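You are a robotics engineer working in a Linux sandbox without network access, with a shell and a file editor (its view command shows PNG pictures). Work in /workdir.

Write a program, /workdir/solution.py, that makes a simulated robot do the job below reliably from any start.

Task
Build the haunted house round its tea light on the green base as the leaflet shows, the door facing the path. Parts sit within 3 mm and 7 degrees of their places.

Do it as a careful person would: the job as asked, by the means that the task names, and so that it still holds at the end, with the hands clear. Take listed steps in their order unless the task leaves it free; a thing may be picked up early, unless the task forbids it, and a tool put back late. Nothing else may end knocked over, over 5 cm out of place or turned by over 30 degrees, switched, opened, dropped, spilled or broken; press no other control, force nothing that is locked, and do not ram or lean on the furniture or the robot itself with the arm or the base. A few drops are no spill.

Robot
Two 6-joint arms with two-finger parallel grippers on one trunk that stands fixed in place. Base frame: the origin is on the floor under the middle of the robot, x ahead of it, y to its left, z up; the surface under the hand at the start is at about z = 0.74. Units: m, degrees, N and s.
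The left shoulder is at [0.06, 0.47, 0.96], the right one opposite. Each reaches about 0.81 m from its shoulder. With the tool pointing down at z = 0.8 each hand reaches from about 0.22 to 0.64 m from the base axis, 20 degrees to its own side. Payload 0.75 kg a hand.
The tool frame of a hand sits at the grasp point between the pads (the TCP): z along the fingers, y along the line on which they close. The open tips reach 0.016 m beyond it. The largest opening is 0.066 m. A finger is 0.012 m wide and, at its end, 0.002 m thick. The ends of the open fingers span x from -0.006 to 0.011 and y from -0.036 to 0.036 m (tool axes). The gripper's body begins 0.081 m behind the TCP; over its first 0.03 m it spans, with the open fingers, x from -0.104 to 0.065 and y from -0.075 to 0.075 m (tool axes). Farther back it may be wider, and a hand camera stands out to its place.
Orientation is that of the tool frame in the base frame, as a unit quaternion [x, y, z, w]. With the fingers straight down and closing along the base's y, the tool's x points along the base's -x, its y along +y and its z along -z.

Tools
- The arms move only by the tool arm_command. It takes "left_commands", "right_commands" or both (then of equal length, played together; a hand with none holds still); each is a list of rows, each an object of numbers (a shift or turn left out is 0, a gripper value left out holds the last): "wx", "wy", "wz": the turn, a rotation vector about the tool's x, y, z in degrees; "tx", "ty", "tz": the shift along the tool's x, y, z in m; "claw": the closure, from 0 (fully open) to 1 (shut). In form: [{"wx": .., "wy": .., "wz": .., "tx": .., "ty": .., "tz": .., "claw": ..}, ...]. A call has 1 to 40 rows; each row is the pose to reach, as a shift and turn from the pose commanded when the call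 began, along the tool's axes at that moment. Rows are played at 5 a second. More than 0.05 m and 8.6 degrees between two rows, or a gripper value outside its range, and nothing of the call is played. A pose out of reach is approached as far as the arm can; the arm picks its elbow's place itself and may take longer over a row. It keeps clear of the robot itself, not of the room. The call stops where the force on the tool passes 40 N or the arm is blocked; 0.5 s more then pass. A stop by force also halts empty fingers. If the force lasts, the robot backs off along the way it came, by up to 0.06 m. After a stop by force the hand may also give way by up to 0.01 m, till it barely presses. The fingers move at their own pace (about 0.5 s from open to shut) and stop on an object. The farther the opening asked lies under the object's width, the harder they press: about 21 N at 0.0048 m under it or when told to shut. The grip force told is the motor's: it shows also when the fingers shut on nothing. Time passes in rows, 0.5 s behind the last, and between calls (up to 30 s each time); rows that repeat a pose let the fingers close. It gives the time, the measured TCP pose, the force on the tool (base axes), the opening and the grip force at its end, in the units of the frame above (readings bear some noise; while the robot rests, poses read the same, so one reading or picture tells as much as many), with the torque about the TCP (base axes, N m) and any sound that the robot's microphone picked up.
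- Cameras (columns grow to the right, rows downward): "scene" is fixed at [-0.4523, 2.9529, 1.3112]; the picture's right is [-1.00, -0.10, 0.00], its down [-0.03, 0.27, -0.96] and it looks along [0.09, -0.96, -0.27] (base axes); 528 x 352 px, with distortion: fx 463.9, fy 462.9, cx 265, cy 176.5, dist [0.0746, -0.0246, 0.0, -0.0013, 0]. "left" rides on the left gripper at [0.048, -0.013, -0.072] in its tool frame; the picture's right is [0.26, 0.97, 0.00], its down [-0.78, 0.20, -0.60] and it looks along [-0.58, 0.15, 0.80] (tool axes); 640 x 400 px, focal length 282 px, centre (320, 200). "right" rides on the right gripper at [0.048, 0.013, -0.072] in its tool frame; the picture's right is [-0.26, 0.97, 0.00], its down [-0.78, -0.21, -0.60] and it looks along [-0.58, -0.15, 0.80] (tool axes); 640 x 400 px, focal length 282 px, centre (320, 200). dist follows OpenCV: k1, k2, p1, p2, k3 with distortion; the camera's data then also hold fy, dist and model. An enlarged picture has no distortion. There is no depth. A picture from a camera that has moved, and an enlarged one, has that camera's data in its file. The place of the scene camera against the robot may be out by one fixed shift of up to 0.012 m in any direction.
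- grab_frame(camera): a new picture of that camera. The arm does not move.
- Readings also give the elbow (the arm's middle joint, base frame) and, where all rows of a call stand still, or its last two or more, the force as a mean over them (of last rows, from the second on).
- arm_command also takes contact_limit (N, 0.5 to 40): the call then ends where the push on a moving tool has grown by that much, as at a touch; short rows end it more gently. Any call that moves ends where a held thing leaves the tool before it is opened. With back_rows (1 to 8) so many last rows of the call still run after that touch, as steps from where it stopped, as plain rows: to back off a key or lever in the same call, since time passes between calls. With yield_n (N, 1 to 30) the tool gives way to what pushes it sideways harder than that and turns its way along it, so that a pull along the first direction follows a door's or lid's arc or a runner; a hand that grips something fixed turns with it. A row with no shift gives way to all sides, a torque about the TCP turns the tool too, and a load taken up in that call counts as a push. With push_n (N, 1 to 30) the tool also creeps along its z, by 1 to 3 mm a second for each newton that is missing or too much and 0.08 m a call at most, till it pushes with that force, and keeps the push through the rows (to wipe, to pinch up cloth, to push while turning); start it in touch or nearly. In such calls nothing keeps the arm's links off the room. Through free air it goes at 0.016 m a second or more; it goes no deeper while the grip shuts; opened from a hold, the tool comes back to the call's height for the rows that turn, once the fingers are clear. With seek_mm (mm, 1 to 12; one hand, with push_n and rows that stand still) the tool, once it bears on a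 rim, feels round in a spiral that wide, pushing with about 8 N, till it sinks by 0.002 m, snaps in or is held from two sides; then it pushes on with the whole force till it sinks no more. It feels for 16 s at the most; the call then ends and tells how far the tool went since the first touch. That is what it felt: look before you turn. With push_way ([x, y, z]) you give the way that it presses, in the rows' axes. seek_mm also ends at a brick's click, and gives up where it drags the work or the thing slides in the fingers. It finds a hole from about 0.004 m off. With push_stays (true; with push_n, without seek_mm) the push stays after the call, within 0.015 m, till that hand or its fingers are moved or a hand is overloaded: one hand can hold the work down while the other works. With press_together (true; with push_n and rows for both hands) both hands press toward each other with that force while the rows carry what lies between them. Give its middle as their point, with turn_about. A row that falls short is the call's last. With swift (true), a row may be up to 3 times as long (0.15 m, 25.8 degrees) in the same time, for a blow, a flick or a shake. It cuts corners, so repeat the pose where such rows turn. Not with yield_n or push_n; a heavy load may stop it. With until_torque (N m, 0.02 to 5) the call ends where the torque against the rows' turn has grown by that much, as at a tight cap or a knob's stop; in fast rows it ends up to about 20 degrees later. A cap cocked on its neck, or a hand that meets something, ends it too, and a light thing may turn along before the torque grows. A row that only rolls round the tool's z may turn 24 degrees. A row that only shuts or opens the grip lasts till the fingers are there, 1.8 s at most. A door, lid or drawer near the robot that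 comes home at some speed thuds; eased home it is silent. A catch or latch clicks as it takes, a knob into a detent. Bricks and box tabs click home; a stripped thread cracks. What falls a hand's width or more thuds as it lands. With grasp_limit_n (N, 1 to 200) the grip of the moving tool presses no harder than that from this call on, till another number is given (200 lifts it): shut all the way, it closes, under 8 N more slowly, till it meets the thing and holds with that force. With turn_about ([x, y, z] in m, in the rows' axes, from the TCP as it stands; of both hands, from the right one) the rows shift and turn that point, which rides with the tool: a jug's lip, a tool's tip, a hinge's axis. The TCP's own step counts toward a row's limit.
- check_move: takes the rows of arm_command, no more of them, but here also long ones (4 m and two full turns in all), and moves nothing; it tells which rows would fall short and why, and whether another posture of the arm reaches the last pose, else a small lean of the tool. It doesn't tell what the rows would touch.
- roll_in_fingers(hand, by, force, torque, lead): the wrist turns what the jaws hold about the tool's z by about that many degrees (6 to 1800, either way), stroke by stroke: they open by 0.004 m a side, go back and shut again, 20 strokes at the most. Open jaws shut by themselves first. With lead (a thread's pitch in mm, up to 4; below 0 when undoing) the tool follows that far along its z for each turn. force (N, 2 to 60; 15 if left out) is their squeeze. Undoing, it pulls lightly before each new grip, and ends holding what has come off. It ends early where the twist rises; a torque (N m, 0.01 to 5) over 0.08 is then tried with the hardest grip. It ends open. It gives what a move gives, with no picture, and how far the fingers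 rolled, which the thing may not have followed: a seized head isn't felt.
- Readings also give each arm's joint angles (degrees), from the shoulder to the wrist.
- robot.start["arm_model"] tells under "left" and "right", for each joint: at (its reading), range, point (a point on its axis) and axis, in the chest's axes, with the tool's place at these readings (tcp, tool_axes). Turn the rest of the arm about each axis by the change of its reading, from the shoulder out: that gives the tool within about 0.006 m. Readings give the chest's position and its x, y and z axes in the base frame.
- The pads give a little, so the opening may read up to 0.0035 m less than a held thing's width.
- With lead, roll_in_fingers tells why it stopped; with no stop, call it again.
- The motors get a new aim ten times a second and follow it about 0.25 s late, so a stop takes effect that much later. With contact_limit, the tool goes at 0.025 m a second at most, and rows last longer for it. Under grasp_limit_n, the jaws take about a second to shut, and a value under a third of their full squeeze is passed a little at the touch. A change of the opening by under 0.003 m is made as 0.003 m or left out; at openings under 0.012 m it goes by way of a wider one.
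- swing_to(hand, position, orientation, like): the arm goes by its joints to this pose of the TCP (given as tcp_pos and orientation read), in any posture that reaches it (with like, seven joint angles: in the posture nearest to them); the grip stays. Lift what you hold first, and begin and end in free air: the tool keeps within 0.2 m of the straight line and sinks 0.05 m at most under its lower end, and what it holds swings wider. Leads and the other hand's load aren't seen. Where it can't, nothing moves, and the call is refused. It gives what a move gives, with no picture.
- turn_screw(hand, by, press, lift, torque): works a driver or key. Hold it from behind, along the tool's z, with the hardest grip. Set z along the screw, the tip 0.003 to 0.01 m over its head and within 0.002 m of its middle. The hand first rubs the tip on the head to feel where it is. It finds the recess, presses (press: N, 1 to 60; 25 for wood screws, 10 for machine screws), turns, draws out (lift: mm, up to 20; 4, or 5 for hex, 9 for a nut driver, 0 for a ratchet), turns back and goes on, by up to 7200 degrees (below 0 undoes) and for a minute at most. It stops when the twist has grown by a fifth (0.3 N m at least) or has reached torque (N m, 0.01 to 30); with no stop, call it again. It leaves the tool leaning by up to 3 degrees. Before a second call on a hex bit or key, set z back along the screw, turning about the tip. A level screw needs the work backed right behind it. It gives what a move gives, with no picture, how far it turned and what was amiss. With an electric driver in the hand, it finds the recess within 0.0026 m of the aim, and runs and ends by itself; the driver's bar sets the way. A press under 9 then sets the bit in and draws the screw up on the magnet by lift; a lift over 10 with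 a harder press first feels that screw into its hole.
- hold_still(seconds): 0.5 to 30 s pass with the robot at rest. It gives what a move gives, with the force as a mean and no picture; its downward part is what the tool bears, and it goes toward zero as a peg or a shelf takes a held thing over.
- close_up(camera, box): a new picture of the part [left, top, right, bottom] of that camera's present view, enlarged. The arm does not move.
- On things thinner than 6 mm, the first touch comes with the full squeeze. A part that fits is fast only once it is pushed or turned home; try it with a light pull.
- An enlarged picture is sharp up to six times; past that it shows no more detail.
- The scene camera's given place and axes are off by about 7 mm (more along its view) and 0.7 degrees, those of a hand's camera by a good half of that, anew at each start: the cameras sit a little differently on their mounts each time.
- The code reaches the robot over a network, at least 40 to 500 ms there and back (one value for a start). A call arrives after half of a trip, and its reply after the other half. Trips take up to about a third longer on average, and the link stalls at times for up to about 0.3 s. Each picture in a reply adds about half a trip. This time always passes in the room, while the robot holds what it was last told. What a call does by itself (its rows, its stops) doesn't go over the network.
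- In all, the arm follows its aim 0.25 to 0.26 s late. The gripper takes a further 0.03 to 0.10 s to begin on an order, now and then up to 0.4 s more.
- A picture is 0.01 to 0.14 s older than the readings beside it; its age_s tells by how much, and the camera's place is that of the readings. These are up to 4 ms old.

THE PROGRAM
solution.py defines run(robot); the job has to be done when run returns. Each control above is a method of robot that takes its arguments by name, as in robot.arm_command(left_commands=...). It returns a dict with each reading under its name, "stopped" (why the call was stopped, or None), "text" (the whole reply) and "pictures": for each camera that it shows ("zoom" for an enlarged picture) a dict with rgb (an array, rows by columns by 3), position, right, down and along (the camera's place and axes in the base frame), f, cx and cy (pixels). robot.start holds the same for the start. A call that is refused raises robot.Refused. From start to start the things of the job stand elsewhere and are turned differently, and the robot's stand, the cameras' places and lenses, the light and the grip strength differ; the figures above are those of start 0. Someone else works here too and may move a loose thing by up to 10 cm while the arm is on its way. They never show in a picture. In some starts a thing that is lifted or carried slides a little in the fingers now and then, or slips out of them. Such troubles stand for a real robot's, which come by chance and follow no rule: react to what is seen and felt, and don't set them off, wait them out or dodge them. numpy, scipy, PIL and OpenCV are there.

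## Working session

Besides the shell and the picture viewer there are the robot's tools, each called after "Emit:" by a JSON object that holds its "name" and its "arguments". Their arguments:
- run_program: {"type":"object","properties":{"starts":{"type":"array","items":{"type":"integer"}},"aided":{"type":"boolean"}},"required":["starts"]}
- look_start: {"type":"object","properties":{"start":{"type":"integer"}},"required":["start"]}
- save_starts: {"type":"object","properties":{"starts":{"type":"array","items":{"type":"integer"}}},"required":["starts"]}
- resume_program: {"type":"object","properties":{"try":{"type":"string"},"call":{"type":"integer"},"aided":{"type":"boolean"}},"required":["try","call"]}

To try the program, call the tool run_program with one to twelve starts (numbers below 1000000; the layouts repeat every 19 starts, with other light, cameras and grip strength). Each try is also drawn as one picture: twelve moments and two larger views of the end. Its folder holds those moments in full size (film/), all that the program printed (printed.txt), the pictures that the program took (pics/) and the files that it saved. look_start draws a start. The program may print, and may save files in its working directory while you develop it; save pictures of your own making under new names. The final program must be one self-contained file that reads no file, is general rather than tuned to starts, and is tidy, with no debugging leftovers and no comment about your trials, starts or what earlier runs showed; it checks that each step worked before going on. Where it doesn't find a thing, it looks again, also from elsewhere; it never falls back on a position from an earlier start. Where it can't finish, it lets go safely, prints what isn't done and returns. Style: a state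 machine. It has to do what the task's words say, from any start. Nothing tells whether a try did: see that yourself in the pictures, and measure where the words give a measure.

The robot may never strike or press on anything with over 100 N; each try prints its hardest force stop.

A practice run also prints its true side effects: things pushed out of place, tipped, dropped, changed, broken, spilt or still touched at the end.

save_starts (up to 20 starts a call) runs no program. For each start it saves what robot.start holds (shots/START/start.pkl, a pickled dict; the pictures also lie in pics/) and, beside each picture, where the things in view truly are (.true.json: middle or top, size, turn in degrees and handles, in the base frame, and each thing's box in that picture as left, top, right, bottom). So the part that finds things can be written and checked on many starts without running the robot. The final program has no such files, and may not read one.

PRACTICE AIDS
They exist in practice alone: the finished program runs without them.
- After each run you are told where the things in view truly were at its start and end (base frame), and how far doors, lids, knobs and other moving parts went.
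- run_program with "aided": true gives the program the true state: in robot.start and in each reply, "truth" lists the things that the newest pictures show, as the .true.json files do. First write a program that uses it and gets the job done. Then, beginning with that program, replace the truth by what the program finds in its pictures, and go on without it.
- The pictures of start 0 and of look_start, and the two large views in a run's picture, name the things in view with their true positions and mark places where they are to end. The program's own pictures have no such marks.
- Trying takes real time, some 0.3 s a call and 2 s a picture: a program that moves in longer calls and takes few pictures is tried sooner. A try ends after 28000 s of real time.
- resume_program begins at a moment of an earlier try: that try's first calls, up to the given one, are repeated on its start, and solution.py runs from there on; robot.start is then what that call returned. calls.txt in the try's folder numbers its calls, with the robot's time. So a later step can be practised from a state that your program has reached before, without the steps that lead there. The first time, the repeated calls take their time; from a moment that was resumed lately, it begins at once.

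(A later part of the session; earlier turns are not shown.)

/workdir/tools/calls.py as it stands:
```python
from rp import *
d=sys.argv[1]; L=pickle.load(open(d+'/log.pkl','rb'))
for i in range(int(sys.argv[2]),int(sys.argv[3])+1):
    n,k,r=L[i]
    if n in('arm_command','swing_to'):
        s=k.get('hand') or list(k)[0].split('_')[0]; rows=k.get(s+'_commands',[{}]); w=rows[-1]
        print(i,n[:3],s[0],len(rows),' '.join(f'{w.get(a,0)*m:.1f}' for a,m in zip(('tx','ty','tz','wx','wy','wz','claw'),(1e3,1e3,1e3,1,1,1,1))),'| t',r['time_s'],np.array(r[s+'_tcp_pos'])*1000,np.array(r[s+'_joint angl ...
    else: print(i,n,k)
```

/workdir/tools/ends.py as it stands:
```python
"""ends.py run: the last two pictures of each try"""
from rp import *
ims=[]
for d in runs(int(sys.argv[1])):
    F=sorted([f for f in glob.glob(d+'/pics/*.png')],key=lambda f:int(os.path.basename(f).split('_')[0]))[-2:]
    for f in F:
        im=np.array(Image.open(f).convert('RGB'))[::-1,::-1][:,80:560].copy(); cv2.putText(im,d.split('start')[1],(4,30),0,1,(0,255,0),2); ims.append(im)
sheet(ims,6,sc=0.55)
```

Emit:
{"name": "run_program", "arguments": {"starts": [143,144,145,146,147,148,149,150,151,152,153,154]}}

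```text
start 143: the program ran to its end; ended at 1165 s after 643 calls; force stops 0; side effects: none; picture: runs/032_start143/film.png
truly, at the start (base frame, m): graveyard base middle [0.485, 0.119, 0.749], turned -170.0 degrees; battery tea light middle [0.394, 0.399, 0.758], turned -132.0 degrees; window wall middle [0.426, 0.307, 0.776], turned -82.0 degrees; window wall middle [0.394, 0.303, 0.776], turned -82.0 degrees; window wall middle [0.363, 0.298, 0.776], turned -82.0 degrees; door wall middle [0.331, 0.294, 0.776], turned -82.0 degrees; grooved corner post middle [0.607, -0.041, 0.782], turned -75.0 degrees; grooved corner post middle [0.618, -0.083, 0.782], turned -75.0 degrees; grooved corner post middle [0.63, -0.126, 0.782], turned -75.0 degrees; grooved corner post middle [0.641, -0.169, 0.782], turned -75.0 degrees; upper storey middle [0.579, 0.301, 0.768], turned -119.0 degrees; slate roof middle [0.659, 0.436, 0.758], turned -40.0 degrees; chimney middle [0.412, -0.049, 0.756], turned -84.0 degrees; roof bat middle [0.578, -0.158, 0.775], turned -75.0 degrees; gravestone middle [0.498, -0.081, 0.766], turned -75.0 degrees; dead tree middle [0.556, -0.076, 0.778], turned -75.0 degrees
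truly, at the end (base frame, m): graveyard base middle [0.36, 0.081, 0.749], turned -96.0 degrees; window wall middle [0.376, 0.043, 0.786], turned -6.0 degrees; window wall middle [0.384, 0.114, 0.786], turned -6.0 degrees; door wall middle [0.344, 0.082, 0.786], turned -96.0 degrees; grooved corner post middle [0.42, 0.111, 0.782], turned -6.0 degrees; grooved corner post middle [0.34, 0.046, 0.782], turned -6.0 degrees; grooved corner post middle [0.348, 0.118, 0.782], turned -6.0 degrees; upper storey middle [0.38, 0.079, 0.842], turned 84.0 degrees; slate roof middle [0.381, 0.079, 0.882], turned -96.0 degrees; chimney middle [0.378, 0.053, 0.906], turned -6.0 degrees; chimney middle [0.384, 0.105, 0.906], turned 174.0 degrees; roof bat middle [0.381, 0.079, 0.921], turned -96.0 degrees; gravestone middle [0.304, 0.024, 0.766], turned -96.0 degrees; dead tree middle [0.317, 0.153, 0.778], turned -96.0 degrees; earring box middle [0.387, -0.375, 0.748], turned -84.0 degrees; wall holder middle [0.382, 0.3, 0.747], turned -82.0 degrees
Setback: the post did not go in
Setback: the window wall did not go in
The house is built.

start 144: the program ran to its end; ended at 1351 s after 644 calls; force stops 0; side effects: none; picture: runs/032_start144/film.png
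truly, at the start (base frame, m): graveyard base middle [0.377, 0.04, 0.749], turned -90.0 degrees; battery tea light middle [0.449, 0.398, 0.758], turned -94.0 degrees; window wall middle [0.312, 0.236, 0.776], turned -119.0 degrees; window wall middle [0.284, 0.251, 0.776], turned -119.0 degrees; window wall middle [0.256, 0.267, 0.776], turned -119.0 degrees; door wall middle [0.228, 0.282, 0.776], turned -119.0 degrees; grooved corner post middle [0.337, -0.113, 0.782], turned -98.0 degrees; grooved corner post middle [0.331, -0.157, 0.782], turned -98.0 degrees; grooved corner post middle [0.325, -0.2, 0.782], turned -98.0 degrees; grooved corner post middle [0.319, -0.244, 0.782], turned -98.0 degrees; upper storey middle [0.48, 0.237, 0.768], turned 166.0 degrees; slate roof middle [0.291, 0.39, 0.758], turned -139.0 degrees; chimney middle [0.393, -0.124, 0.756], turned -15.0 degrees; chimney middle [0.385, -0.301, 0.756], turned -76.0 degrees; roof bat middle [0.265, -0.21, 0.775], turned -98.0 degrees; post holder middle [0.271, -0.171, 0.747], turned -98.0 degrees
truly, at the end (base frame, m): graveyard base middle [0.378, 0.04, 0.749], turned -90.0 degrees; battery tea light middle [0.398, 0.04, 0.772], turned 138.0 degrees; window wall middle [0.399, 0.004, 0.786], turned 0.0 degrees; window wall middle [0.398, 0.076, 0.786], turned -180.0 degrees; door wall middle [0.363, 0.04, 0.786], turned 90.0 degrees; grooved corner post middle [0.434, 0.077, 0.782], turned 0.0 degrees; grooved corner post middle [0.362, 0.076, 0.782], turned 90.0 degrees; grooved corner post middle [0.363, 0.004, 0.782], turned -180.0 degrees; upper storey middle [0.399, 0.04, 0.842], turned -90.0 degrees; slate roof middle [0.4, 0.041, 0.882], turned -90.0 degrees; chimney middle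 [0.4, 0.015, 0.906], turned -90.0 degrees; chimney middle [0.399, 0.066, 0.906], turned -90.0 degrees; roof bat middle [0.4, 0.041, 0.921], turned -89.0 degrees; gravestone middle [0.328, -0.022, 0.766], turned -90.0 degrees; dead tree middle [0.328, 0.107, 0.778], turned -89.0 degrees; earring box middle [0.287, -0.475, 0.748], turned -84.0 degrees
Setback: the tea light is not where it was
Setback: the post did not go in
Setback: the arm fell short
The house is built.

start 145: the program ran to its end; ended at 1196 s after 638 calls; force stops 0; side effects: none; picture: runs/032_start145/film.png
truly, at the start (base frame, m): graveyard base middle [0.456, -0.005, 0.749], turned 2.0 degrees; window wall middle [0.408, 0.213, 0.776], turned -89.0 degrees; window wall middle [0.376, 0.212, 0.776], turned -89.0 degrees; window wall middle [0.344, 0.212, 0.776], turned -89.0 degrees; door wall middle [0.312, 0.211, 0.776], turned -89.0 degrees; grooved corner post middle [0.415, -0.208, 0.782], turned -90.0 degrees; grooved corner post middle [0.415, -0.252, 0.782], turned -90.0 degrees; grooved corner post middle [0.415, -0.296, 0.782], turned -90.0 degrees; grooved corner post middle [0.416, -0.34, 0.782], turned -90.0 degrees; upper storey middle [0.503, 0.16, 0.768], turned 98.0 degrees; slate roof middle [0.556, 0.312, 0.758], turned 43.0 degrees; roof bat middle [0.357, -0.315, 0.775], turned -90.0 degrees; gravestone middle [0.299, -0.22, 0.766], turned -90.0 degrees; dead tree middle [0.357, -0.229, 0.778], turned -90.0 degrees; wall holder middle [0.36, 0.212, 0.747], turned -89.0 degrees; post holder middle [0.357, -0.275, 0.747], turned -90.0 degrees
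truly, at the end (base frame, m): graveyard base middle [0.384, -0.038, 0.749], turned -12.0 degrees; battery tea light middle [0.388, -0.018, 0.772], turned -96.0 degrees; window wall middle [0.353, -0.011, 0.786], turned -103.0 degrees; door wall middle [0.38, -0.053, 0.786], turned 168.0 degrees; grooved corner post middle [0.361, 0.025, 0.782], turned -104.0 degrees; grooved corner post middle [0.416, -0.061, 0.782], turned -12.0 degrees; grooved corner post middle [0.345, -0.046, 0.782], turned -12.0 degrees; upper storey middle [0.389, -0.018, 0.842], turned 167.0 degrees; slate roof middle [0.389, -0.018, 0.882], turned -13.0 degrees; chimney middle [0.415, -0.024, 0.906], turned -13.0 degrees; roof bat middle [0.39, -0.017, 0.921], turned -13.0 degrees; gravestone middle [0.434, -0.1, 0.766], turned -12.0 degrees; dead tree middle [0.308, -0.072, 0.778], turned -12.0 degrees; earring box middle [0.287, -0.525, 0.748], turned -84.0 degrees; post holder middle [0.358, -0.274, 0.747], turned -90.0 degrees; candle tin middle [0.392, -0.525, 0.748], turned -100.0 degrees
Setback: the upper storey is not where it was
Setback: the gravestone did not go in
The house is built.

start 146: the program ran to its end; ended at 1097 s after 621 calls; force stops 0; side effects: none; picture: runs/032_start146/film.png
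truly, at the start (base frame, m): graveyard base middle [0.395, 0.171, 0.749], turned -17.0 degrees; battery tea light middle [0.346, 0.525, 0.758], turned -79.0 degrees; window wall middle [0.365, 0.395, 0.776], turned -64.0 degrees; window wall middle [0.337, 0.381, 0.776], turned -64.0 degrees; window wall middle [0.308, 0.367, 0.776], turned -64.0 degrees; door wall middle [0.279, 0.353, 0.776], turned -64.0 degrees; grooved corner post middle [0.495, -0.011, 0.782], turned -94.0 degrees; grooved corner post middle [0.492, -0.055, 0.782], turned -94.0 degrees; grooved corner post middle [0.489, -0.099, 0.782], turned -94.0 degrees; grooved corner post middle [0.486, -0.143, 0.782], turned -94.0 degrees; upper storey middle [0.505, 0.361, 0.768], turned -80.0 degrees; slate roof middle [0.475, 0.507, 0.758], turned 69.0 degrees; chimney middle [0.55, -0.176, 0.756], turned -33.0 degrees; chimney middle [0.305, -0.108, 0.756], turned 155.0 degrees; roof bat middle [0.43, -0.113, 0.775], turned -94.0 degrees; gravestone middle [0.378, -0.015, 0.766], turned -94.0 degrees
truly, at the end (base frame, m): graveyard base middle [0.336, 0.143, 0.749], turned -92.0 degrees; battery tea light middle [0.357, 0.142, 0.772], turned -140.0 degrees; window wall middle [0.358, 0.178, 0.786], turned -1.0 degrees; window wall middle [0.356, 0.106, 0.786], turned 179.0 degrees; door wall middle [0.321, 0.144, 0.786], turned 88.0 degrees; grooved corner post middle [0.322, 0.18, 0.782], turned 88.0 degrees; grooved corner post middle [0.394, 0.177, 0.782], turned -91.0 degrees; grooved corner post middle [0.391, 0.105, 0.782], turned -2.0 degrees; grooved corner post middle [0.32, 0.107, 0.782], turned -2.0 degrees; upper storey middle [0.357, 0.142, 0.842], turned 88.0 degrees; slate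 roof middle [0.358, 0.142, 0.882], turned -92.0 degrees; chimney middle [0.356, 0.116, 0.906], turned 87.0 degrees; chimney middle [0.358, 0.168, 0.906], turned 88.0 degrees; roof bat middle [0.358, 0.141, 0.921], turned -92.0 degrees; gravestone middle [0.284, 0.083, 0.766], turned -91.0 degrees; dead tree middle [0.289, 0.211, 0.778], turned -92.0 degrees
Setback: the post did not go in
The house is built.

start 147: the program ran to its end; ended at 1213 s after 700 calls; force stops 0; side effects: none; picture: runs/032_start147/film.png
truly, at the start (base frame, m): graveyard base middle [0.537, -0.011, 0.749], turned -177.0 degrees; battery tea light middle [0.281, 0.37, 0.758], turned -71.0 degrees; window wall middle [0.476, 0.257, 0.776], turned -80.0 degrees; window wall middle [0.444, 0.252, 0.776], turned -80.0 degrees; window wall middle [0.413, 0.246, 0.776], turned -80.0 degrees; door wall middle [0.381, 0.24, 0.776], turned -80.0 degrees; grooved corner post middle [0.38, -0.092, 0.782], turned -99.0 degrees; grooved corner post middle [0.373, -0.136, 0.782], turned -99.0 degrees; grooved corner post middle [0.366, -0.179, 0.782], turned -99.0 degrees; grooved corner post middle [0.359, -0.223, 0.782], turned -99.0 degrees; upper storey middle [0.573, 0.193, 0.768], turned 82.0 degrees; slate roof middle [0.374, 0.098, 0.758], turned 3.0 degrees; chimney middle [0.361, 0.013, 0.756], turned -113.0 degrees; chimney middle [0.398, -0.001, 0.756], turned 1.0 degrees; roof bat middle [0.306, -0.188, 0.775], turned -99.0 degrees; gravestone middle [0.264, -0.085, 0.766], turned -99.0 degrees
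truly, at the end (base frame, m): graveyard base middle [0.389, 0.062, 0.749], turned -103.0 degrees; battery tea light middle [0.409, 0.057, 0.772], turned 9.0 degrees; window wall middle [0.417, 0.092, 0.786], turned -13.0 degrees; window wall middle [0.401, 0.022, 0.786], turned -13.0 degrees; door wall middle [0.373, 0.065, 0.786], turned -103.0 degrees; grooved corner post middle [0.452, 0.084, 0.782], turned -103.0 degrees; grooved corner post middle [0.382, 0.101, 0.782], turned -13.0 degrees; grooved corner post middle [0.436, 0.014, 0.782], turned 167.0 degrees; grooved corner post middle [0.366, 0.03, 0.782], turned 167.0 degrees; upper storey middle [0.409, 0.057, 0.842], turned 77.0 degrees; slate roof middle [0.409, 0.057, 0.882], turned -103.0 degrees; chimney middle [0.415, 0.082, 0.906], turned 167.0 degrees; chimney middle [0.403, 0.031, 0.906], turned 167.0 degrees; roof bat middle [0.409, 0.057, 0.921], turned -103.0 degrees; gravestone middle [0.327, 0.013, 0.766], turned -103.0 degrees; dead tree middle [0.356, 0.138, 0.778], turned -104.0 degrees
Setback: the roof was not gripped well
Setback: the roof is not where it was
The house is built.

start 148: the program ran to its end; ended at 1151 s after 643 calls; force stops 0; side effects: none; picture: runs/032_start148/film.png
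truly, at the start (base frame, m): graveyard base middle [0.392, 0.081, 0.749], turned -175.0 degrees; battery tea light middle [0.359, 0.414, 0.758], turned -58.0 degrees; window wall middle [0.397, 0.275, 0.776], turned -78.0 degrees; window wall middle [0.366, 0.269, 0.776], turned -78.0 degrees; window wall middle [0.335, 0.262, 0.776], turned -78.0 degrees; door wall middle [0.303, 0.256, 0.776], turned -78.0 degrees; grooved corner post middle [0.38, -0.086, 0.782], turned -86.0 degrees; grooved corner post middle [0.383, -0.13, 0.782], turned -86.0 degrees; grooved corner post middle [0.387, -0.174, 0.782], turned -86.0 degrees; grooved corner post middle [0.39, -0.218, 0.782], turned -86.0 degrees; upper storey middle [0.574, 0.215, 0.768], turned 14.0 degrees; slate roof middle [0.562, 0.366, 0.758], turned 69.0 degrees; chimney middle [0.469, -0.09, 0.756], turned 2.0 degrees; chimney middle [0.324, -0.351, 0.756], turned -10.0 degrees; roof bat middle [0.33, -0.197, 0.775], turned -86.0 degrees; gravestone middle [0.265, -0.106, 0.766], turned -86.0 degrees
truly, at the end (base frame, m): graveyard base middle [0.369, 0.064, 0.749], turned -163.0 degrees; window wall middle [0.409, 0.056, 0.786], turned -74.0 degrees; window wall middle [0.341, 0.034, 0.786], turned -73.0 degrees; door wall middle [0.365, 0.08, 0.786], turned -163.0 degrees; grooved corner post middle [0.399, 0.09, 0.782], turned 17.0 degrees; grooved corner post middle [0.351, 0.0, 0.782], turned -73.0 degrees; grooved corner post middle [0.33, 0.069, 0.782], turned 107.0 degrees; grooved corner post middle [0.42, 0.021, 0.782], turned 17.0 degrees; upper storey middle [0.376, 0.045, 0.842], turned 17.0 degrees; slate roof middle [0.376, 0.044, 0.882], turned 17.0 degrees; chimney middle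 [0.401, 0.052, 0.906], turned -73.0 degrees; chimney middle [0.352, 0.037, 0.906], turned 107.0 degrees; roof bat middle [0.376, 0.044, 0.921], turned -163.0 degrees; gravestone middle [0.295, 0.094, 0.766], turned -163.0 degrees; dead tree middle [0.418, 0.131, 0.778], turned -163.0 degrees; earring box middle [0.337, -0.475, 0.748], turned -84.0 degrees
Setback: the gravestone did not go in
Setback: the tree did not go in
The house is built.

start 149: the program ran to its end; ended at 1236 s after 595 calls; force stops 0; side effects: none; picture: runs/032_start149/film.png
truly, at the start (base frame, m): graveyard base middle [0.472, 0.153, 0.749], turned 104.0 degrees; battery tea light middle [0.379, 0.493, 0.758], turned -127.0 degrees; window wall middle [0.389, 0.335, 0.776], turned -86.0 degrees; window wall middle [0.357, 0.333, 0.776], turned -86.0 degrees; window wall middle [0.325, 0.331, 0.776], turned -86.0 degrees; door wall middle [0.293, 0.328, 0.776], turned -86.0 degrees; grooved corner post middle [0.481, -0.002, 0.782], turned -83.0 degrees; grooved corner post middle [0.486, -0.046, 0.782], turned -83.0 degrees; grooved corner post middle [0.492, -0.089, 0.782], turned -83.0 degrees; grooved corner post middle [0.498, -0.133, 0.782], turned -83.0 degrees; upper storey middle [0.63, 0.402, 0.768], turned 143.0 degrees; slate roof middle [0.473, 0.33, 0.758], turned -92.0 degrees; chimney middle [0.375, -0.217, 0.756], turned 37.0 degrees; chimney middle [0.607, 0.0, 0.756], turned -93.0 degrees; roof bat middle [0.437, -0.114, 0.775], turned -83.0 degrees; gravestone middle [0.367, -0.027, 0.766], turned -83.0 degrees
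truly, at the end (base frame, m): graveyard base middle [0.347, 0.135, 0.749], turned 59.0 degrees; window wall middle [0.311, 0.115, 0.786], turned 148.0 degrees; window wall middle [0.299, 0.164, 0.786], turned 59.0 degrees; window wall middle [0.349, 0.176, 0.786], turned -32.0 degrees; door wall middle [0.36, 0.127, 0.786], turned -121.0 degrees; grooved corner post middle [0.342, 0.096, 0.782], turned -120.0 degrees; grooved corner post middle [0.379, 0.158, 0.782], turned 59.0 degrees; grooved corner post middle [0.28, 0.133, 0.782], turned -121.0 degrees; upper storey middle [0.33, 0.144, 0.842], turned 59.0 degrees; slate roof middle [0.33, 0.144, 0.882], turned -121.0 degrees; chimney middle [0.343, 0.166, 0.906], turned 149.0 degrees; chimney middle [0.317, 0.121, 0.906], turned 149.0 degrees; roof bat middle [0.33, 0.144, 0.921], turned 59.0 degrees; gravestone middle [0.422, 0.162, 0.766], turned 59.0 degrees; dead tree middle [0.355, 0.052, 0.778], turned 59.0 degrees; earring box middle [0.337, -0.375, 0.748], turned -84.0 degrees
The house is built.

start 150: the program ran to its end; ended at 1187 s after 704 calls; force stops 0; side effects: none; picture: runs/032_start150/film.png
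truly, at the start (base frame, m): graveyard base middle [0.568, -0.011, 0.749], turned -180.0 degrees; battery tea light middle [0.356, -0.036, 0.758], turned 93.0 degrees; window wall middle [0.425, 0.215, 0.776], turned -112.0 degrees; window wall middle [0.396, 0.226, 0.776], turned -112.0 degrees; window wall middle [0.366, 0.238, 0.776], turned -112.0 degrees; door wall middle [0.336, 0.25, 0.776], turned -112.0 degrees; grooved corner post middle [0.5, -0.182, 0.782], turned -102.0 degrees; grooved corner post middle [0.491, -0.225, 0.782], turned -102.0 degrees; grooved corner post middle [0.482, -0.268, 0.782], turned -102.0 degrees; grooved corner post middle [0.473, -0.311, 0.782], turned -102.0 degrees; upper storey middle [0.604, 0.177, 0.768], turned 40.0 degrees; slate roof middle [0.537, 0.322, 0.758], turned -62.0 degrees; chimney middle [0.572, -0.328, 0.756], turned 176.0 degrees; chimney middle [0.7, -0.266, 0.756], turned -27.0 degrees; roof bat middle [0.422, -0.274, 0.775], turned -102.0 degrees; gravestone middle [0.384, -0.169, 0.766], turned -102.0 degrees
truly, at the end (base frame, m): graveyard base middle [0.367, -0.022, 0.749], turned -92.0 degrees; window wall middle [0.389, 0.014, 0.786], turned -2.0 degrees; window wall middle [0.387, -0.059, 0.786], turned 178.0 degrees; door wall middle [0.352, -0.022, 0.786], turned -92.0 degrees; grooved corner post middle [0.425, 0.013, 0.782], turned -3.0 degrees; grooved corner post middle [0.35, -0.058, 0.782], turned -92.0 degrees; grooved corner post middle [0.353, 0.015, 0.782], turned 88.0 degrees; upper storey middle [0.388, -0.022, 0.842], turned 88.0 degrees; slate roof middle [0.388, -0.022, 0.882], turned 88.0 degrees; chimney middle [0.389, 0.003, 0.906], turned 178.0 degrees; chimney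 middle [0.387, -0.048, 0.906], turned -92.0 degrees; roof bat middle [0.388, -0.022, 0.921], turned -92.0 degrees; gravestone middle [0.316, -0.082, 0.766], turned -92.0 degrees; dead tree middle [0.319, 0.046, 0.778], turned -91.0 degrees; earring box middle [0.387, -0.525, 0.748], turned -84.0 degrees; wall holder middle [0.38, 0.233, 0.747], turned -112.0 degrees
Setback: the post did not go in
Setback: the tree was not taken over
Setback: the tree did not go in
The house is built.

start 151: the program ran to its end; ended at 1099 s after 649 calls; force stops 0; side effects: none; picture: runs/032_start151/film.png
truly, at the start (base frame, m): graveyard base middle [0.384, 0.027, 0.749], turned -87.0 degrees; battery tea light middle [0.226, 0.386, 0.758], turned -132.0 degrees; window wall middle [0.375, 0.28, 0.776], turned -71.0 degrees; window wall middle [0.345, 0.27, 0.776], turned -71.0 degrees; window wall middle [0.315, 0.26, 0.776], turned -71.0 degrees; door wall middle [0.284, 0.25, 0.776], turned -71.0 degrees; grooved corner post middle [0.402, -0.151, 0.782], turned -103.0 degrees; grooved corner post middle [0.392, -0.193, 0.782], turned -103.0 degrees; grooved corner post middle [0.382, -0.236, 0.782], turned -103.0 degrees; grooved corner post middle [0.371, -0.279, 0.782], turned -103.0 degrees; upper storey middle [0.539, 0.335, 0.768], turned 40.0 degrees; slate roof middle [0.398, 0.403, 0.758], turned 54.0 degrees; chimney middle [0.513, -0.016, 0.756], turned -176.0 degrees; roof bat middle [0.321, -0.24, 0.775], turned -103.0 degrees; gravestone middle [0.287, -0.134, 0.766], turned -103.0 degrees; dead tree middle [0.341, -0.157, 0.778], turned -103.0 degrees
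truly, at the end (base frame, m): graveyard base middle [0.344, 0.02, 0.749], turned -87.0 degrees; window wall middle [0.366, -0.015, 0.786], turned -176.0 degrees; window wall middle [0.362, 0.057, 0.786], turned 2.0 degrees; door wall middle [0.328, 0.019, 0.786], turned -86.0 degrees; grooved corner post middle [0.399, 0.059, 0.782], turned 3.0 degrees; grooved corner post middle [0.326, 0.055, 0.782], turned 3.0 degrees; grooved corner post middle [0.33, -0.017, 0.782], turned -86.0 degrees; grooved corner post middle [0.402, -0.013, 0.782], turned 3.0 degrees; upper storey middle [0.365, 0.02, 0.842], turned -87.0 degrees; slate roof middle [0.364, 0.021, 0.882], turned 93.0 degrees; chimney middle [0.365, -0.005, 0.906], turned 93.0 degrees; chimney middle [0.363, 0.046, 0.906], turned -177.0 degrees; roof bat middle [0.364, 0.021, 0.921], turned -87.0 degrees; gravestone middle [0.298, -0.044, 0.766], turned -87.0 degrees; dead tree middle [0.291, 0.083, 0.778], turned -87.0 degrees; earring box middle [0.287, -0.475, 0.748], turned -84.0 degrees
Setback: the upper storey was not gripped well
Setback: the upper storey is not where it was
Setback: the tree did not go in
The house is built.

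start 152: the program ran to its end; ended at 1125 s after 673 calls; force stops 0; side effects: none; picture: runs/032_start152/film.png
truly, at the start (base frame, m): graveyard base middle [0.544, -0.031, 0.749], turned -17.0 degrees; battery tea light middle [0.339, 0.034, 0.758], turned -8.0 degrees; window wall middle [0.452, 0.202, 0.776], turned -103.0 degrees; window wall middle [0.421, 0.209, 0.776], turned -103.0 degrees; window wall middle [0.39, 0.216, 0.776], turned -103.0 degrees; door wall middle [0.359, 0.223, 0.776], turned -103.0 degrees; grooved corner post middle [0.506, -0.182, 0.782], turned -90.0 degrees; grooved corner post middle [0.506, -0.226, 0.782], turned -90.0 degrees; grooved corner post middle [0.506, -0.27, 0.782], turned -90.0 degrees; grooved corner post middle [0.506, -0.314, 0.782], turned -90.0 degrees; upper storey middle [0.563, 0.18, 0.768], turned -67.0 degrees; slate roof middle [0.36, 0.329, 0.758], turned -146.0 degrees; chimney middle [0.636, -0.188, 0.756], turned -147.0 degrees; chimney middle [0.31, -0.324, 0.756], turned 71.0 degrees; roof bat middle [0.448, -0.288, 0.775], turned -90.0 degrees; gravestone middle [0.39, -0.192, 0.766], turned -90.0 degrees
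truly, at the end (base frame, m): graveyard base middle [0.381, -0.002, 0.749], turned -2.0 degrees; battery tea light middle [0.383, 0.018, 0.772], turned -51.0 degrees; window wall middle [0.346, 0.02, 0.786], turned 88.0 degrees; door wall middle [0.381, -0.018, 0.786], turned -2.0 degrees; grooved corner post middle [0.348, 0.055, 0.782], turned -92.0 degrees; grooved corner post middle [0.417, -0.019, 0.782], turned -2.0 degrees; grooved corner post middle [0.345, -0.016, 0.782], turned -2.0 degrees; upper storey middle [0.383, 0.019, 0.842], turned -2.0 degrees; slate roof middle [0.383, 0.019, 0.882], turned -2.0 degrees; roof bat middle [0.384, 0.02, 0.921], turned -2.0 degrees; gravestone middle [0.441, -0.054, 0.766], turned -3.0 degrees; dead tree middle [0.313, -0.049, 0.778], turned -3.0 degrees; earring box middle [0.387, -0.525, 0.748], turned -84.0 degrees; post holder middle [0.446, -0.249, 0.747], turned -90.0 degrees; wall holder middle [0.404, 0.213, 0.747], turned -102.0 degrees
Setback: the tea light is not where it was
Setback: the post did not go in
The house is built.

start 153: the program ran to its end; ended at 1205 s after 622 calls; force stops 0; side effects: none; picture: runs/032_start153/film.png
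truly, at the start (base frame, m): graveyard base middle [0.49, 0.078, 0.749], turned -167.0 degrees; battery tea light middle [0.364, 0.418, 0.758], turned 179.0 degrees; window wall middle [0.43, 0.278, 0.776], turned -75.0 degrees; window wall middle [0.399, 0.269, 0.776], turned -75.0 degrees; window wall middle [0.368, 0.261, 0.776], turned -75.0 degrees; door wall middle [0.337, 0.253, 0.776], turned -75.0 degrees; grooved corner post middle [0.536, -0.076, 0.782], turned -78.0 degrees; grooved corner post middle [0.545, -0.119, 0.782], turned -78.0 degrees; grooved corner post middle [0.554, -0.162, 0.782], turned -78.0 degrees; grooved corner post middle [0.563, -0.205, 0.782], turned -78.0 degrees; upper storey middle [0.601, 0.258, 0.768], turned -171.0 degrees; slate roof middle [0.469, 0.378, 0.758], turned 20.0 degrees; chimney middle [0.291, -0.131, 0.756], turned -160.0 degrees; chimney middle [0.661, -0.087, 0.756], turned -118.0 degrees; roof bat middle [0.501, -0.192, 0.775], turned -78.0 degrees; gravestone middle [0.424, -0.111, 0.766], turned -78.0 degrees
truly, at the end (base frame, m): graveyard base middle [0.379, 0.087, 0.749], turned -93.0 degrees; window wall middle [0.402, 0.122, 0.786], turned -4.0 degrees; window wall middle [0.398, 0.05, 0.786], turned 177.0 degrees; door wall middle [0.363, 0.088, 0.786], turned -93.0 degrees; grooved corner post middle [0.433, 0.048, 0.782], turned -3.0 degrees; grooved corner post middle [0.362, 0.052, 0.782], turned -3.0 degrees; grooved corner post middle [0.365, 0.124, 0.782], turned -93.0 degrees; grooved corner post middle [0.437, 0.12, 0.782], turned -93.0 degrees; upper storey middle [0.4, 0.087, 0.842], turned 87.0 degrees; slate roof middle [0.401, 0.087, 0.882], turned -93.0 degrees; chimney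 middle [0.402, 0.113, 0.906], turned -93.0 degrees; chimney middle [0.4, 0.061, 0.906], turned -92.0 degrees; roof bat middle [0.401, 0.087, 0.921], turned -93.0 degrees; gravestone middle [0.326, 0.028, 0.766], turned -93.0 degrees; dead tree middle [0.333, 0.156, 0.778], turned -93.0 degrees; earring box middle [0.387, -0.425, 0.748], turned -84.0 degrees
Setback: the upper storey is not where it was
The house is built.

start 154: the program ran to its end; ended at 1161 s after 615 calls; force stops 0; side effects: none; picture: runs/032_start154/film.png
truly, at the start (base frame, m): graveyard base middle [0.463, 0.103, 0.749], turned -68.0 degrees; battery tea light middle [0.262, 0.412, 0.758], turned 38.0 degrees; window wall middle [0.321, 0.282, 0.776], turned -90.0 degrees; window wall middle [0.289, 0.282, 0.776], turned -90.0 degrees; window wall middle [0.257, 0.282, 0.776], turned -90.0 degrees; grooved corner post middle [0.565, -0.07, 0.782], turned -99.0 degrees; grooved corner post middle [0.559, -0.113, 0.782], turned -99.0 degrees; grooved corner post middle [0.552, -0.157, 0.782], turned -99.0 degrees; grooved corner post middle [0.546, -0.2, 0.782], turned -99.0 degrees; upper storey middle [0.505, 0.329, 0.768], turned -10.0 degrees; slate roof middle [0.381, 0.406, 0.758], turned 154.0 degrees; chimney middle [0.471, -0.292, 0.756], turned 77.0 degrees; chimney middle [0.281, 0.158, 0.756], turned 59.0 degrees; roof bat middle [0.492, -0.166, 0.775], turned -99.0 degrees; gravestone middle [0.449, -0.063, 0.766], turned -99.0 degrees; dead tree middle [0.505, -0.081, 0.778], turned -99.0 degrees
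truly, at the end (base frame, m): graveyard base middle [0.323, 0.04, 0.749], turned -53.0 degrees; battery tea light middle [0.339, 0.051, 0.772], turned 137.0 degrees; window wall middle [0.36, 0.023, 0.786], turned 37.0 degrees; door wall middle [0.31, 0.03, 0.786], turned 127.0 degrees; grooved corner post middle [0.332, 0.001, 0.782], turned -53.0 degrees; grooved corner post middle [0.39, 0.045, 0.782], turned -53.0 degrees; grooved corner post middle [0.289, 0.059, 0.782], turned -53.0 degrees; upper storey middle [0.339, 0.051, 0.842], turned -53.0 degrees; slate roof middle [0.34, 0.051, 0.882], turned 127.0 degrees; chimney middle [0.325, 0.072, 0.906], turned 37.0 degrees; chimney middle [0.356, 0.03, 0.906], turned 127.0 degrees; roof bat middle [0.34, 0.051, 0.921], turned -54.0 degrees; gravestone middle [0.32, -0.039, 0.766], turned -53.0 degrees; dead tree middle [0.243, 0.064, 0.778], turned -53.0 degrees; earring box middle [0.287, -0.425, 0.748], turned -84.0 degrees; wall holder middle [0.274, 0.28, 0.747], turned -89.0 degrees
The house is built.
```

```bash
cd /workdir/tools; python ends.py 32; cd ../runs; for n in 144 147 150 151; do echo == $n; grep -n -B7 -A3 "etback" 032_start$n/trace.txt | grep -A12 -B12 "fell short\|not gripped\|not taken" | cut -c1-230 | head -40; done
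```

```text
== 144
== 147
== 150
== 151
```

View /workdir/pics/a.png

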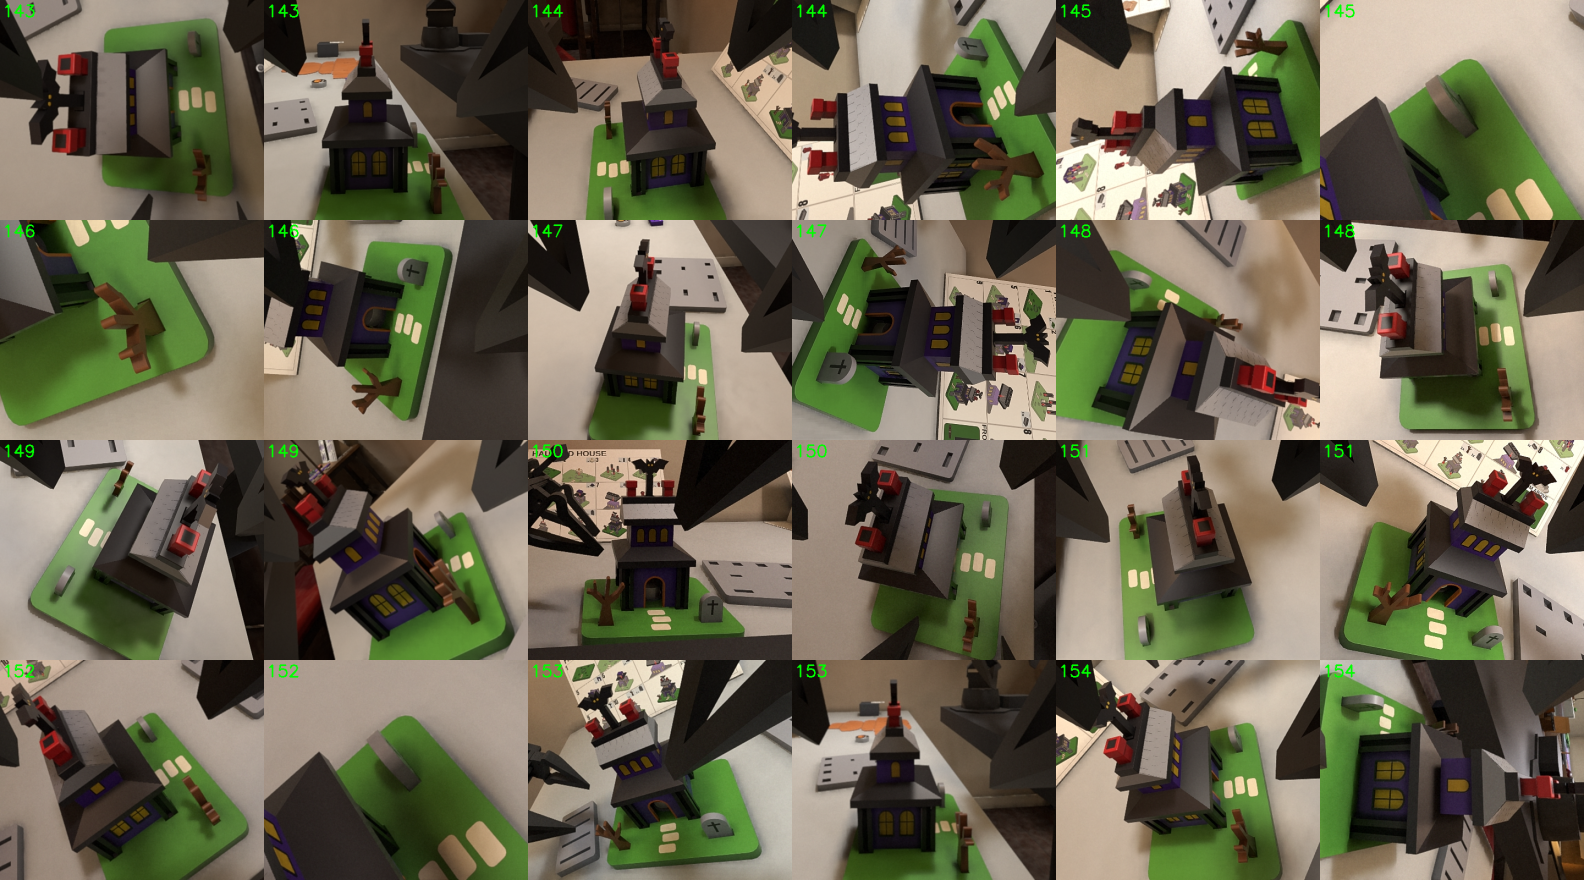

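```bash
cd /workdir/runs; for n in 144 147 150 151; do echo == $n; grep -B7 -A3 "== recover" 032_start$n/trace.txt | cut -c1-260 | head -30; done; grep -h "feel" 032_*/trace.txt | cut -c1-200
```

```text
== 144
 596    homed [-0.78 -0.03 -1.09] in 0
 600 == carry t=1246 cpu=218 width 7.0
 600 == offer t=1246 cpu=219 gravestone right cost 1.66 tilt 126 w 8+11 at [474.2 36.2 927.5] 19 to hand
 606    fit gravestone: s0.85 n67 d[-5.1 1.0 -2.3][-0.0 -0.2 -0.3]
 606 == take_over t=1267 cpu=219
 609    homed [0.38 -0.25 0.53] in 2
 613 SETBACK the arm fell short
 613 == recover t=1282 cpu=219
 616 == choose t=1288 cpu=219
 616 == carry t=1288 cpu=219 width 6.7
 616    no way right [14 14 114 59 81 18] [52 30 99 37 31 -63]
== 147
 468 == approach t=853 cpu=165 roof left cost 0.01 tilt 10 w 20+11 at [414.8 369.9 741.9] 3 to [405.1 55.2 865.2]
 470    fit roof: s0.90 n331 d[0.7 -0.1 -0.9][-0.3 -0.1 0.1]
 470    refit roof True [415.5 369.8 740.9] 2.9 lean 0.3
 470 == grasp t=859 cpu=166
 474    homed [1.36 -1.09 0.08] in 0
 476    homed [0.76 -0.31 0.45] in 2
 478 SETBACK the roof was not gripped well
 478 == recover t=870 cpu=166
 482 == choose t=875 cpu=166
 482 == inspect t=875 cpu=166
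 486    fit base: s0.94 n930 d[0.0 0.8 2.1][0.2 -0.0 0.3]
== 150
 629    homed [0.04 0.28 -0.72] in 3
 630 == carry t=1023 cpu=185 width 7.6
 630 == offer t=1023 cpu=186 tree left cost 2.36 tilt 50 w 8+11 at [437.7 -191.3 744.9] -102 to hand
 636    fit tree: s0.80 n199 d[-0.8 0.2 0.4][-0.3 1.5 0.5]
 636 == take_over t=1036 cpu=187
 638    homed [0.46 0.62 0.59] in 1
 641 SETBACK the tree was not taken over
 641 == recover t=1052 cpu=187
 644 == choose t=1057 cpu=187
 644 == carry t=1057 cpu=187 width 65.8
 644 == offer t=1057 cpu=187 tree left cost 2.32 tilt 40 w 8+11 at [476.0 11.4 890.5] -81 to hand
== 151
 359 == approach t=661 cpu=152 upper storey left cost 0.01 tilt 10 w 44+11 at [540.0 336.1 739.1] 40 to [364.9 23.7 815.2]
 361    fit upper storey: s0.95 n337 d[-0.4 -0.5 1.6][-0.1 -0.3 -0.1]
 361    refit upper storey True [540.0 335.5 740.7] 39.5 lean 0.0
 361 == grasp t=669 cpu=152
 364    homed [0.11 0.25 2.01] in 0
 365    homed [2.75 -0.03 20.01] in 1
 366 SETBACK the upper storey was not gripped well
 366 == recover t=676 cpu=152
 370 == choose t=681 cpu=152
 370 == inspect t=681 cpu=152
 373    fit base: s0.88 n1535 d[-0.6 -1.3 -0.0][-0.2 0.1 0.1]
 586    feel the right tool went since the first touch: [0.0003, -0.0001, -0.0084] stopped in row 2 (right hand): it sank and bears again, or is held from two sides; the commanded pose is now the meas
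 569    feel the right tool went since the first touch: [-0.0005, -0.0014, -0.0097] stopped in row 2 (right hand): it sank and bears again, or is held from two sides; the commanded pose is now the mea
 631    feel the left tool went since the first touch: [-0.0012, 0.0004, -0.01] stopped in row 2 (left hand): it sank and bears again, or is held from two sides; the commanded pose is now the measured
 692    feel the left tool went since the first touch: [-0.0015, 0.001, -0.0088] stopped in row 2 (left hand): it sank and bears again, or is held from two sides; the commanded pose is now the measure
 632    feel the right tool went since the first touch: [-0.0009, 0.0021, -0.0112] stopped in row 2 (right hand): it sank and bears again, or is held from two sides; the commanded pose is now the meas
```

```bash
cd /workdir/tools; python calls.py ../runs/032_start144 601 616 200| cut -c1-330; echo; python calls.py ../runs/032_start150 632 643 | cut -c1-230; grep -A22 "^ 644 == offer" ../runs/032_start150/trace.txt | cut -c1-250
```

```text
601 arm l 40 -106.6 -144.2 127.8 62.3 80.0 90.1 0.0 | t 1256.2 [276.7 -91.3 921.3] [  83.6   54.6   42.2  -50.1   84.1 -106.3] F [-0.3  3.7  1.3] w 0.007 33.1  
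602 arm l 22 51.4 103.4 -6.7 -27.6 61.7 24.4 0.0 | t 1261.5 [ 288.4 -206.8  937.1] [  80.    57.3   64.6 -135.4   49.8  -67.4] F [-0.2 -0.2  0.7] w 0.007 33.4  
603 arm r 1 0.0 0.0 0.0 0.0 0.0 0.0 0.7 | t 1263.0 [ 500.3 -114.6  917.3] [ 18.8  50.8  81.7 101.4  84.9 -70.6] F [-1.4 -1.3  0. ] w 0.0186 0.0  
604 arm r 15 83.7 144.9 -180.5 41.7 11.0 76.4 0.0 | t 1267.0 [ 385.3 -318.4  997.6] [ -0.6  15.3 102.1  51.5  97.3  18.7] F [ 3.7  0.5 -1.4] w 0.0186 0.0  
605 grab_frame {'camera': 'left'}
606 close_up {'camera': 'right', 'box': [172, 0, 452, 175]}
607 arm r 15 -9.3 -7.0 131.2 0.1 1.3 1.8 0.0 | t 1272.3 [ 337.  -223.9  931.4] [ 14.3  17.  115.   60.1  79.5  14.3] F [1.4 0.1 2. ] w 0.0186 0.0  
608 arm r 1 0.7 0.8 -1.0 0.0 0.0 0.0 0.0 | t 1273.4 [ 336.5 -224.   931. ] [ 14.3  17.  115.1  60.1  79.5  14.3] F [ 1.  -0.2  1.4] w 0.0186 0.0  
609 arm r 1 5.7 2.5 -3.2 0.0 0.0 0.0 0.0 | t 1274.7 [ 335.6 -224.   931.4] [ 14.3  17.  115.1  60.1  79.7  15. ] F [ 1.5  1.  -1.7] w 0.0186 0.0  
610 arm r 1 0.0 0.0 0.0 0.0 0.0 0.0 1.0 | t 1276.0 [ 335.1 -224.4  931. ] [ 14.3  17.  115.2  59.9  79.7  15.2] F [ 1.5 -0.1  0. ] w 0.007 32.6  
611 arm l 1 0.0 0.0 0.0 0.0 0.0 0.0 0.7 | t 1277.4 [ 288.9 -206.1  932.1] [  79.9   57.6   64.8 -135.5   49.7  -67.3] F [-0.4  2.7  1.3] w 0.0192 0.0  
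612 arm l 15 22.1 -5.0 -117.9 -0.1 0.8 -2.4 0.0 | t 1280.7 [ 237.9 -146.2  922. ] [  84.8   48.1   87.7 -136.7   61.7  -59. ] F [ 6.1 -7.2 -3.4] w 0.0192 0.1  
613 swi l 1 0.0 0.0 0.0 0.0 0.0 0.0 0.0 | t 1281.8 [ 238.1 -146.3  922.5] [  84.7   48.1   87.7 -136.8   61.7  -59. ] F [ 0.  -1.4 -0.8] w 0.0192 0.0  
614 arm l 8 58.0 -36.4 6.3 0.5 0.2 -0.0 0.0 | t 1284.3 [ 239.4 -145.1  976.7] [  84.6   40.7   89.1 -134.1   57.1  -64.2] F [ 0.5 -4.4 -1.9] w 0.0192 0.1  
615 arm l 1 0.0 0.0 0.0 0.0 0.0 0.0 0.0 | t 1285.7 [ 239.6 -145.   976. ] [  84.6   40.7   89.1 -133.8   57.   -64.5] F [ 0.3 -3.3 -3.2] w 0.0659 0.0  
616 arm r 5 17.9 14.3 -14.0 0.0 -0.6 -1.6 0.0 | t 1287.6 [ 335.4 -224.5  953.1] [ 14.4  14.2 113.9  59.1  81.5  18.3] F [-0.6 -0.6 -3.1] w 0.0067 32.8  

632 arm r 17 -193.9 -10.8 123.0 -18.5 -11.7 -8.9 0.0 | t 1030.3 [480.3  -2.9 921.9] [  32.3   46.6   68.9   79.4   60.4 -110.9] F [-0.3 -0.7 -2.8] w 0.0076 33.3  
633 arm l 1 0.0 0.0 0.0 0.0 0.0 0.0 0.7 | t 1031.5 [ 218.8  387.7 1106.9] [ 32.7 -42.8 117.5  -4.8  91.2   9.1] F [ 1.3 -1.4 -0.1] w 0.019 0.1  
634 arm l 21 -313.7 -177.3 155.7 30.9 35.3 -122.5 0.0 | t 1036.3 [ 468.5   99.3 1030.6] [ 31.9  20.   77.8  35.8  57.7 118.8] F [-4.2  2.9 -1. ] w 0.019 0.0  
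635 grab_frame {'camera': 'right'}
636 close_up {'camera': 'left', 'box': [188, 0, 454, 167]}
637 arm l 14 -0.6 5.5 121.2 0.0 -1.5 -0.2 0.0 | t 1040.4 [478.2  20.6 940.1] [ 39.2  35.1  69.9  34.2  48.2 122.1] F [-4.2  4.2 -0.6] w 0.019 0.1  
638 arm l 1 -1.7 2.0 -0.5 0.0 0.0 0.0 0.0 | t 1041.2 [478.8  20.1 940.3] [ 39.3  35.2  69.9  34.2  47.8 122. ] F [ 1.4 -0.8  1.9] w 0.0193 0.7  
639 arm l 1 0.0 0.0 0.0 0.0 0.0 0.0 1.0 | t 1046.8 [478.4  19.1 940. ] [ 39.4  35.1  70.   34.4  47.5 122. ] F [ 0.3 -0.6  4.7] w 0.014 33.0  
640 arm l 1 0.0 0.0 0.0 0.0 0.0 0.0 0.7 | t 1048.8 [478.8  19.6 940.3] [ 39.3  35.1  70.   34.4  47.6 122. ] F [-1.6  1.5  1.2] w 0.019 0.3  
641 arm l 15 8.1 -2.2 -134.6 1.0 0.8 1.1 0.0 | t 1052.4 [ 467.3   94.  1030.8] [ 33.   20.4  76.6  33.5  57.9 121.3] F [ 5.  -4.5  0.8] w 0.019 0.1  
642 arm l 5 17.0 -1.5 -16.2 0.4 0.4 0.0 0.0 | t 1054.0 [ 467.7   94.6 1048.1] [ 33.   20.2  73.4  32.3  61.  123.5] F [-0.1  0.2 -2.8] w 0.019 0.0  
643 arm l 1 0.0 0.0 0.0 0.0 0.0 0.0 0.0 | t 1055.2 [ 467.4   95.2 1050. ] [ 33.   20.2  73.   32.   61.4 123.6] F [-0.4 -0.2 -2.6] w 0.0658 0.1  
 644 == offer t=1057 cpu=187 tree left cost 2.32 tilt 40 w 8+11 at [476.0 11.4 890.5] -81 to hand
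 644    no low route
 650    fit tree: s0.51 n184 d[1.1 0.4 -3.8][0.3 0.4 -1.5]
 650    slid s0.76 n194 d[-1.1 1.5 0.2][0.3 2.0 -0.9]
 650    fit tree: s0.80 n196 d[-0.1 0.1 -0.0][0.1 0.0 -0.3]
 650 == take_over t=1080 cpu=196
 651    homed [-0.25 -0.24 0.70] in 0
 655 == carry t=1095 cpu=196 width 7.3
 655    no way left [-26 22 104 -73 57 20] [-44 24 119 -92 33 -53]
 660 == aim t=1114 cpu=196 width 7.3
 662    fit tree: s0.73 n226 d[-2.0 0.3 -0.4][0.5 -0.3 -0.8]
 662    fit base: s0.92 n770 d[0.4 0.6 0.7][-0.1 -0.1 -0.0]
 662    slid s0.73 n226 d[-2.0 0.3 -0.4][0.5 -0.3 -0.8]
 662    fit tree: s0.69 n224 d[-0.5 0.4 -0.7][0.2 -0.1 -0.5]
 662    fit base: s0.92 n773 d[0.3 0.6 0.6][0.0 -0.2 -0.0]
 662 == insert t=1114 cpu=203
 673    lower e10 left 7.3 n10 [0.5 -0.3 11.3]1.1 [1.0 -0.2 6.0]1.6 [1.5 -0.7 5.1]0.8 [0.2 0.6 1.9]1.0 [-0.4 -0.0 0.4]1.4 [-0.6 0.1 -1.0]1.7 [-0.9 0.3 -1.2]0.9 [-0.9 0.0 -2.4]2.7 [-0.5 -2.1 -2.4]7.6 [1.7 -5.2 -2.7]13.2
 674 SETBACK the tree did not go in
 674 == carry t=1134 cpu=203 width 7.3
 677 == aim t=1141 cpu=203 width 7.3
 679    fit tree: s0.75 n221 d[2.5 -0.0 0.7][-0.2 -2.6 -0.1]
 679    fit base: s0.92 n762 d[0.2 -0.0 0.2][0.1 -0.5 -0.1]
 679 == insert t=1141 cpu=204
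```

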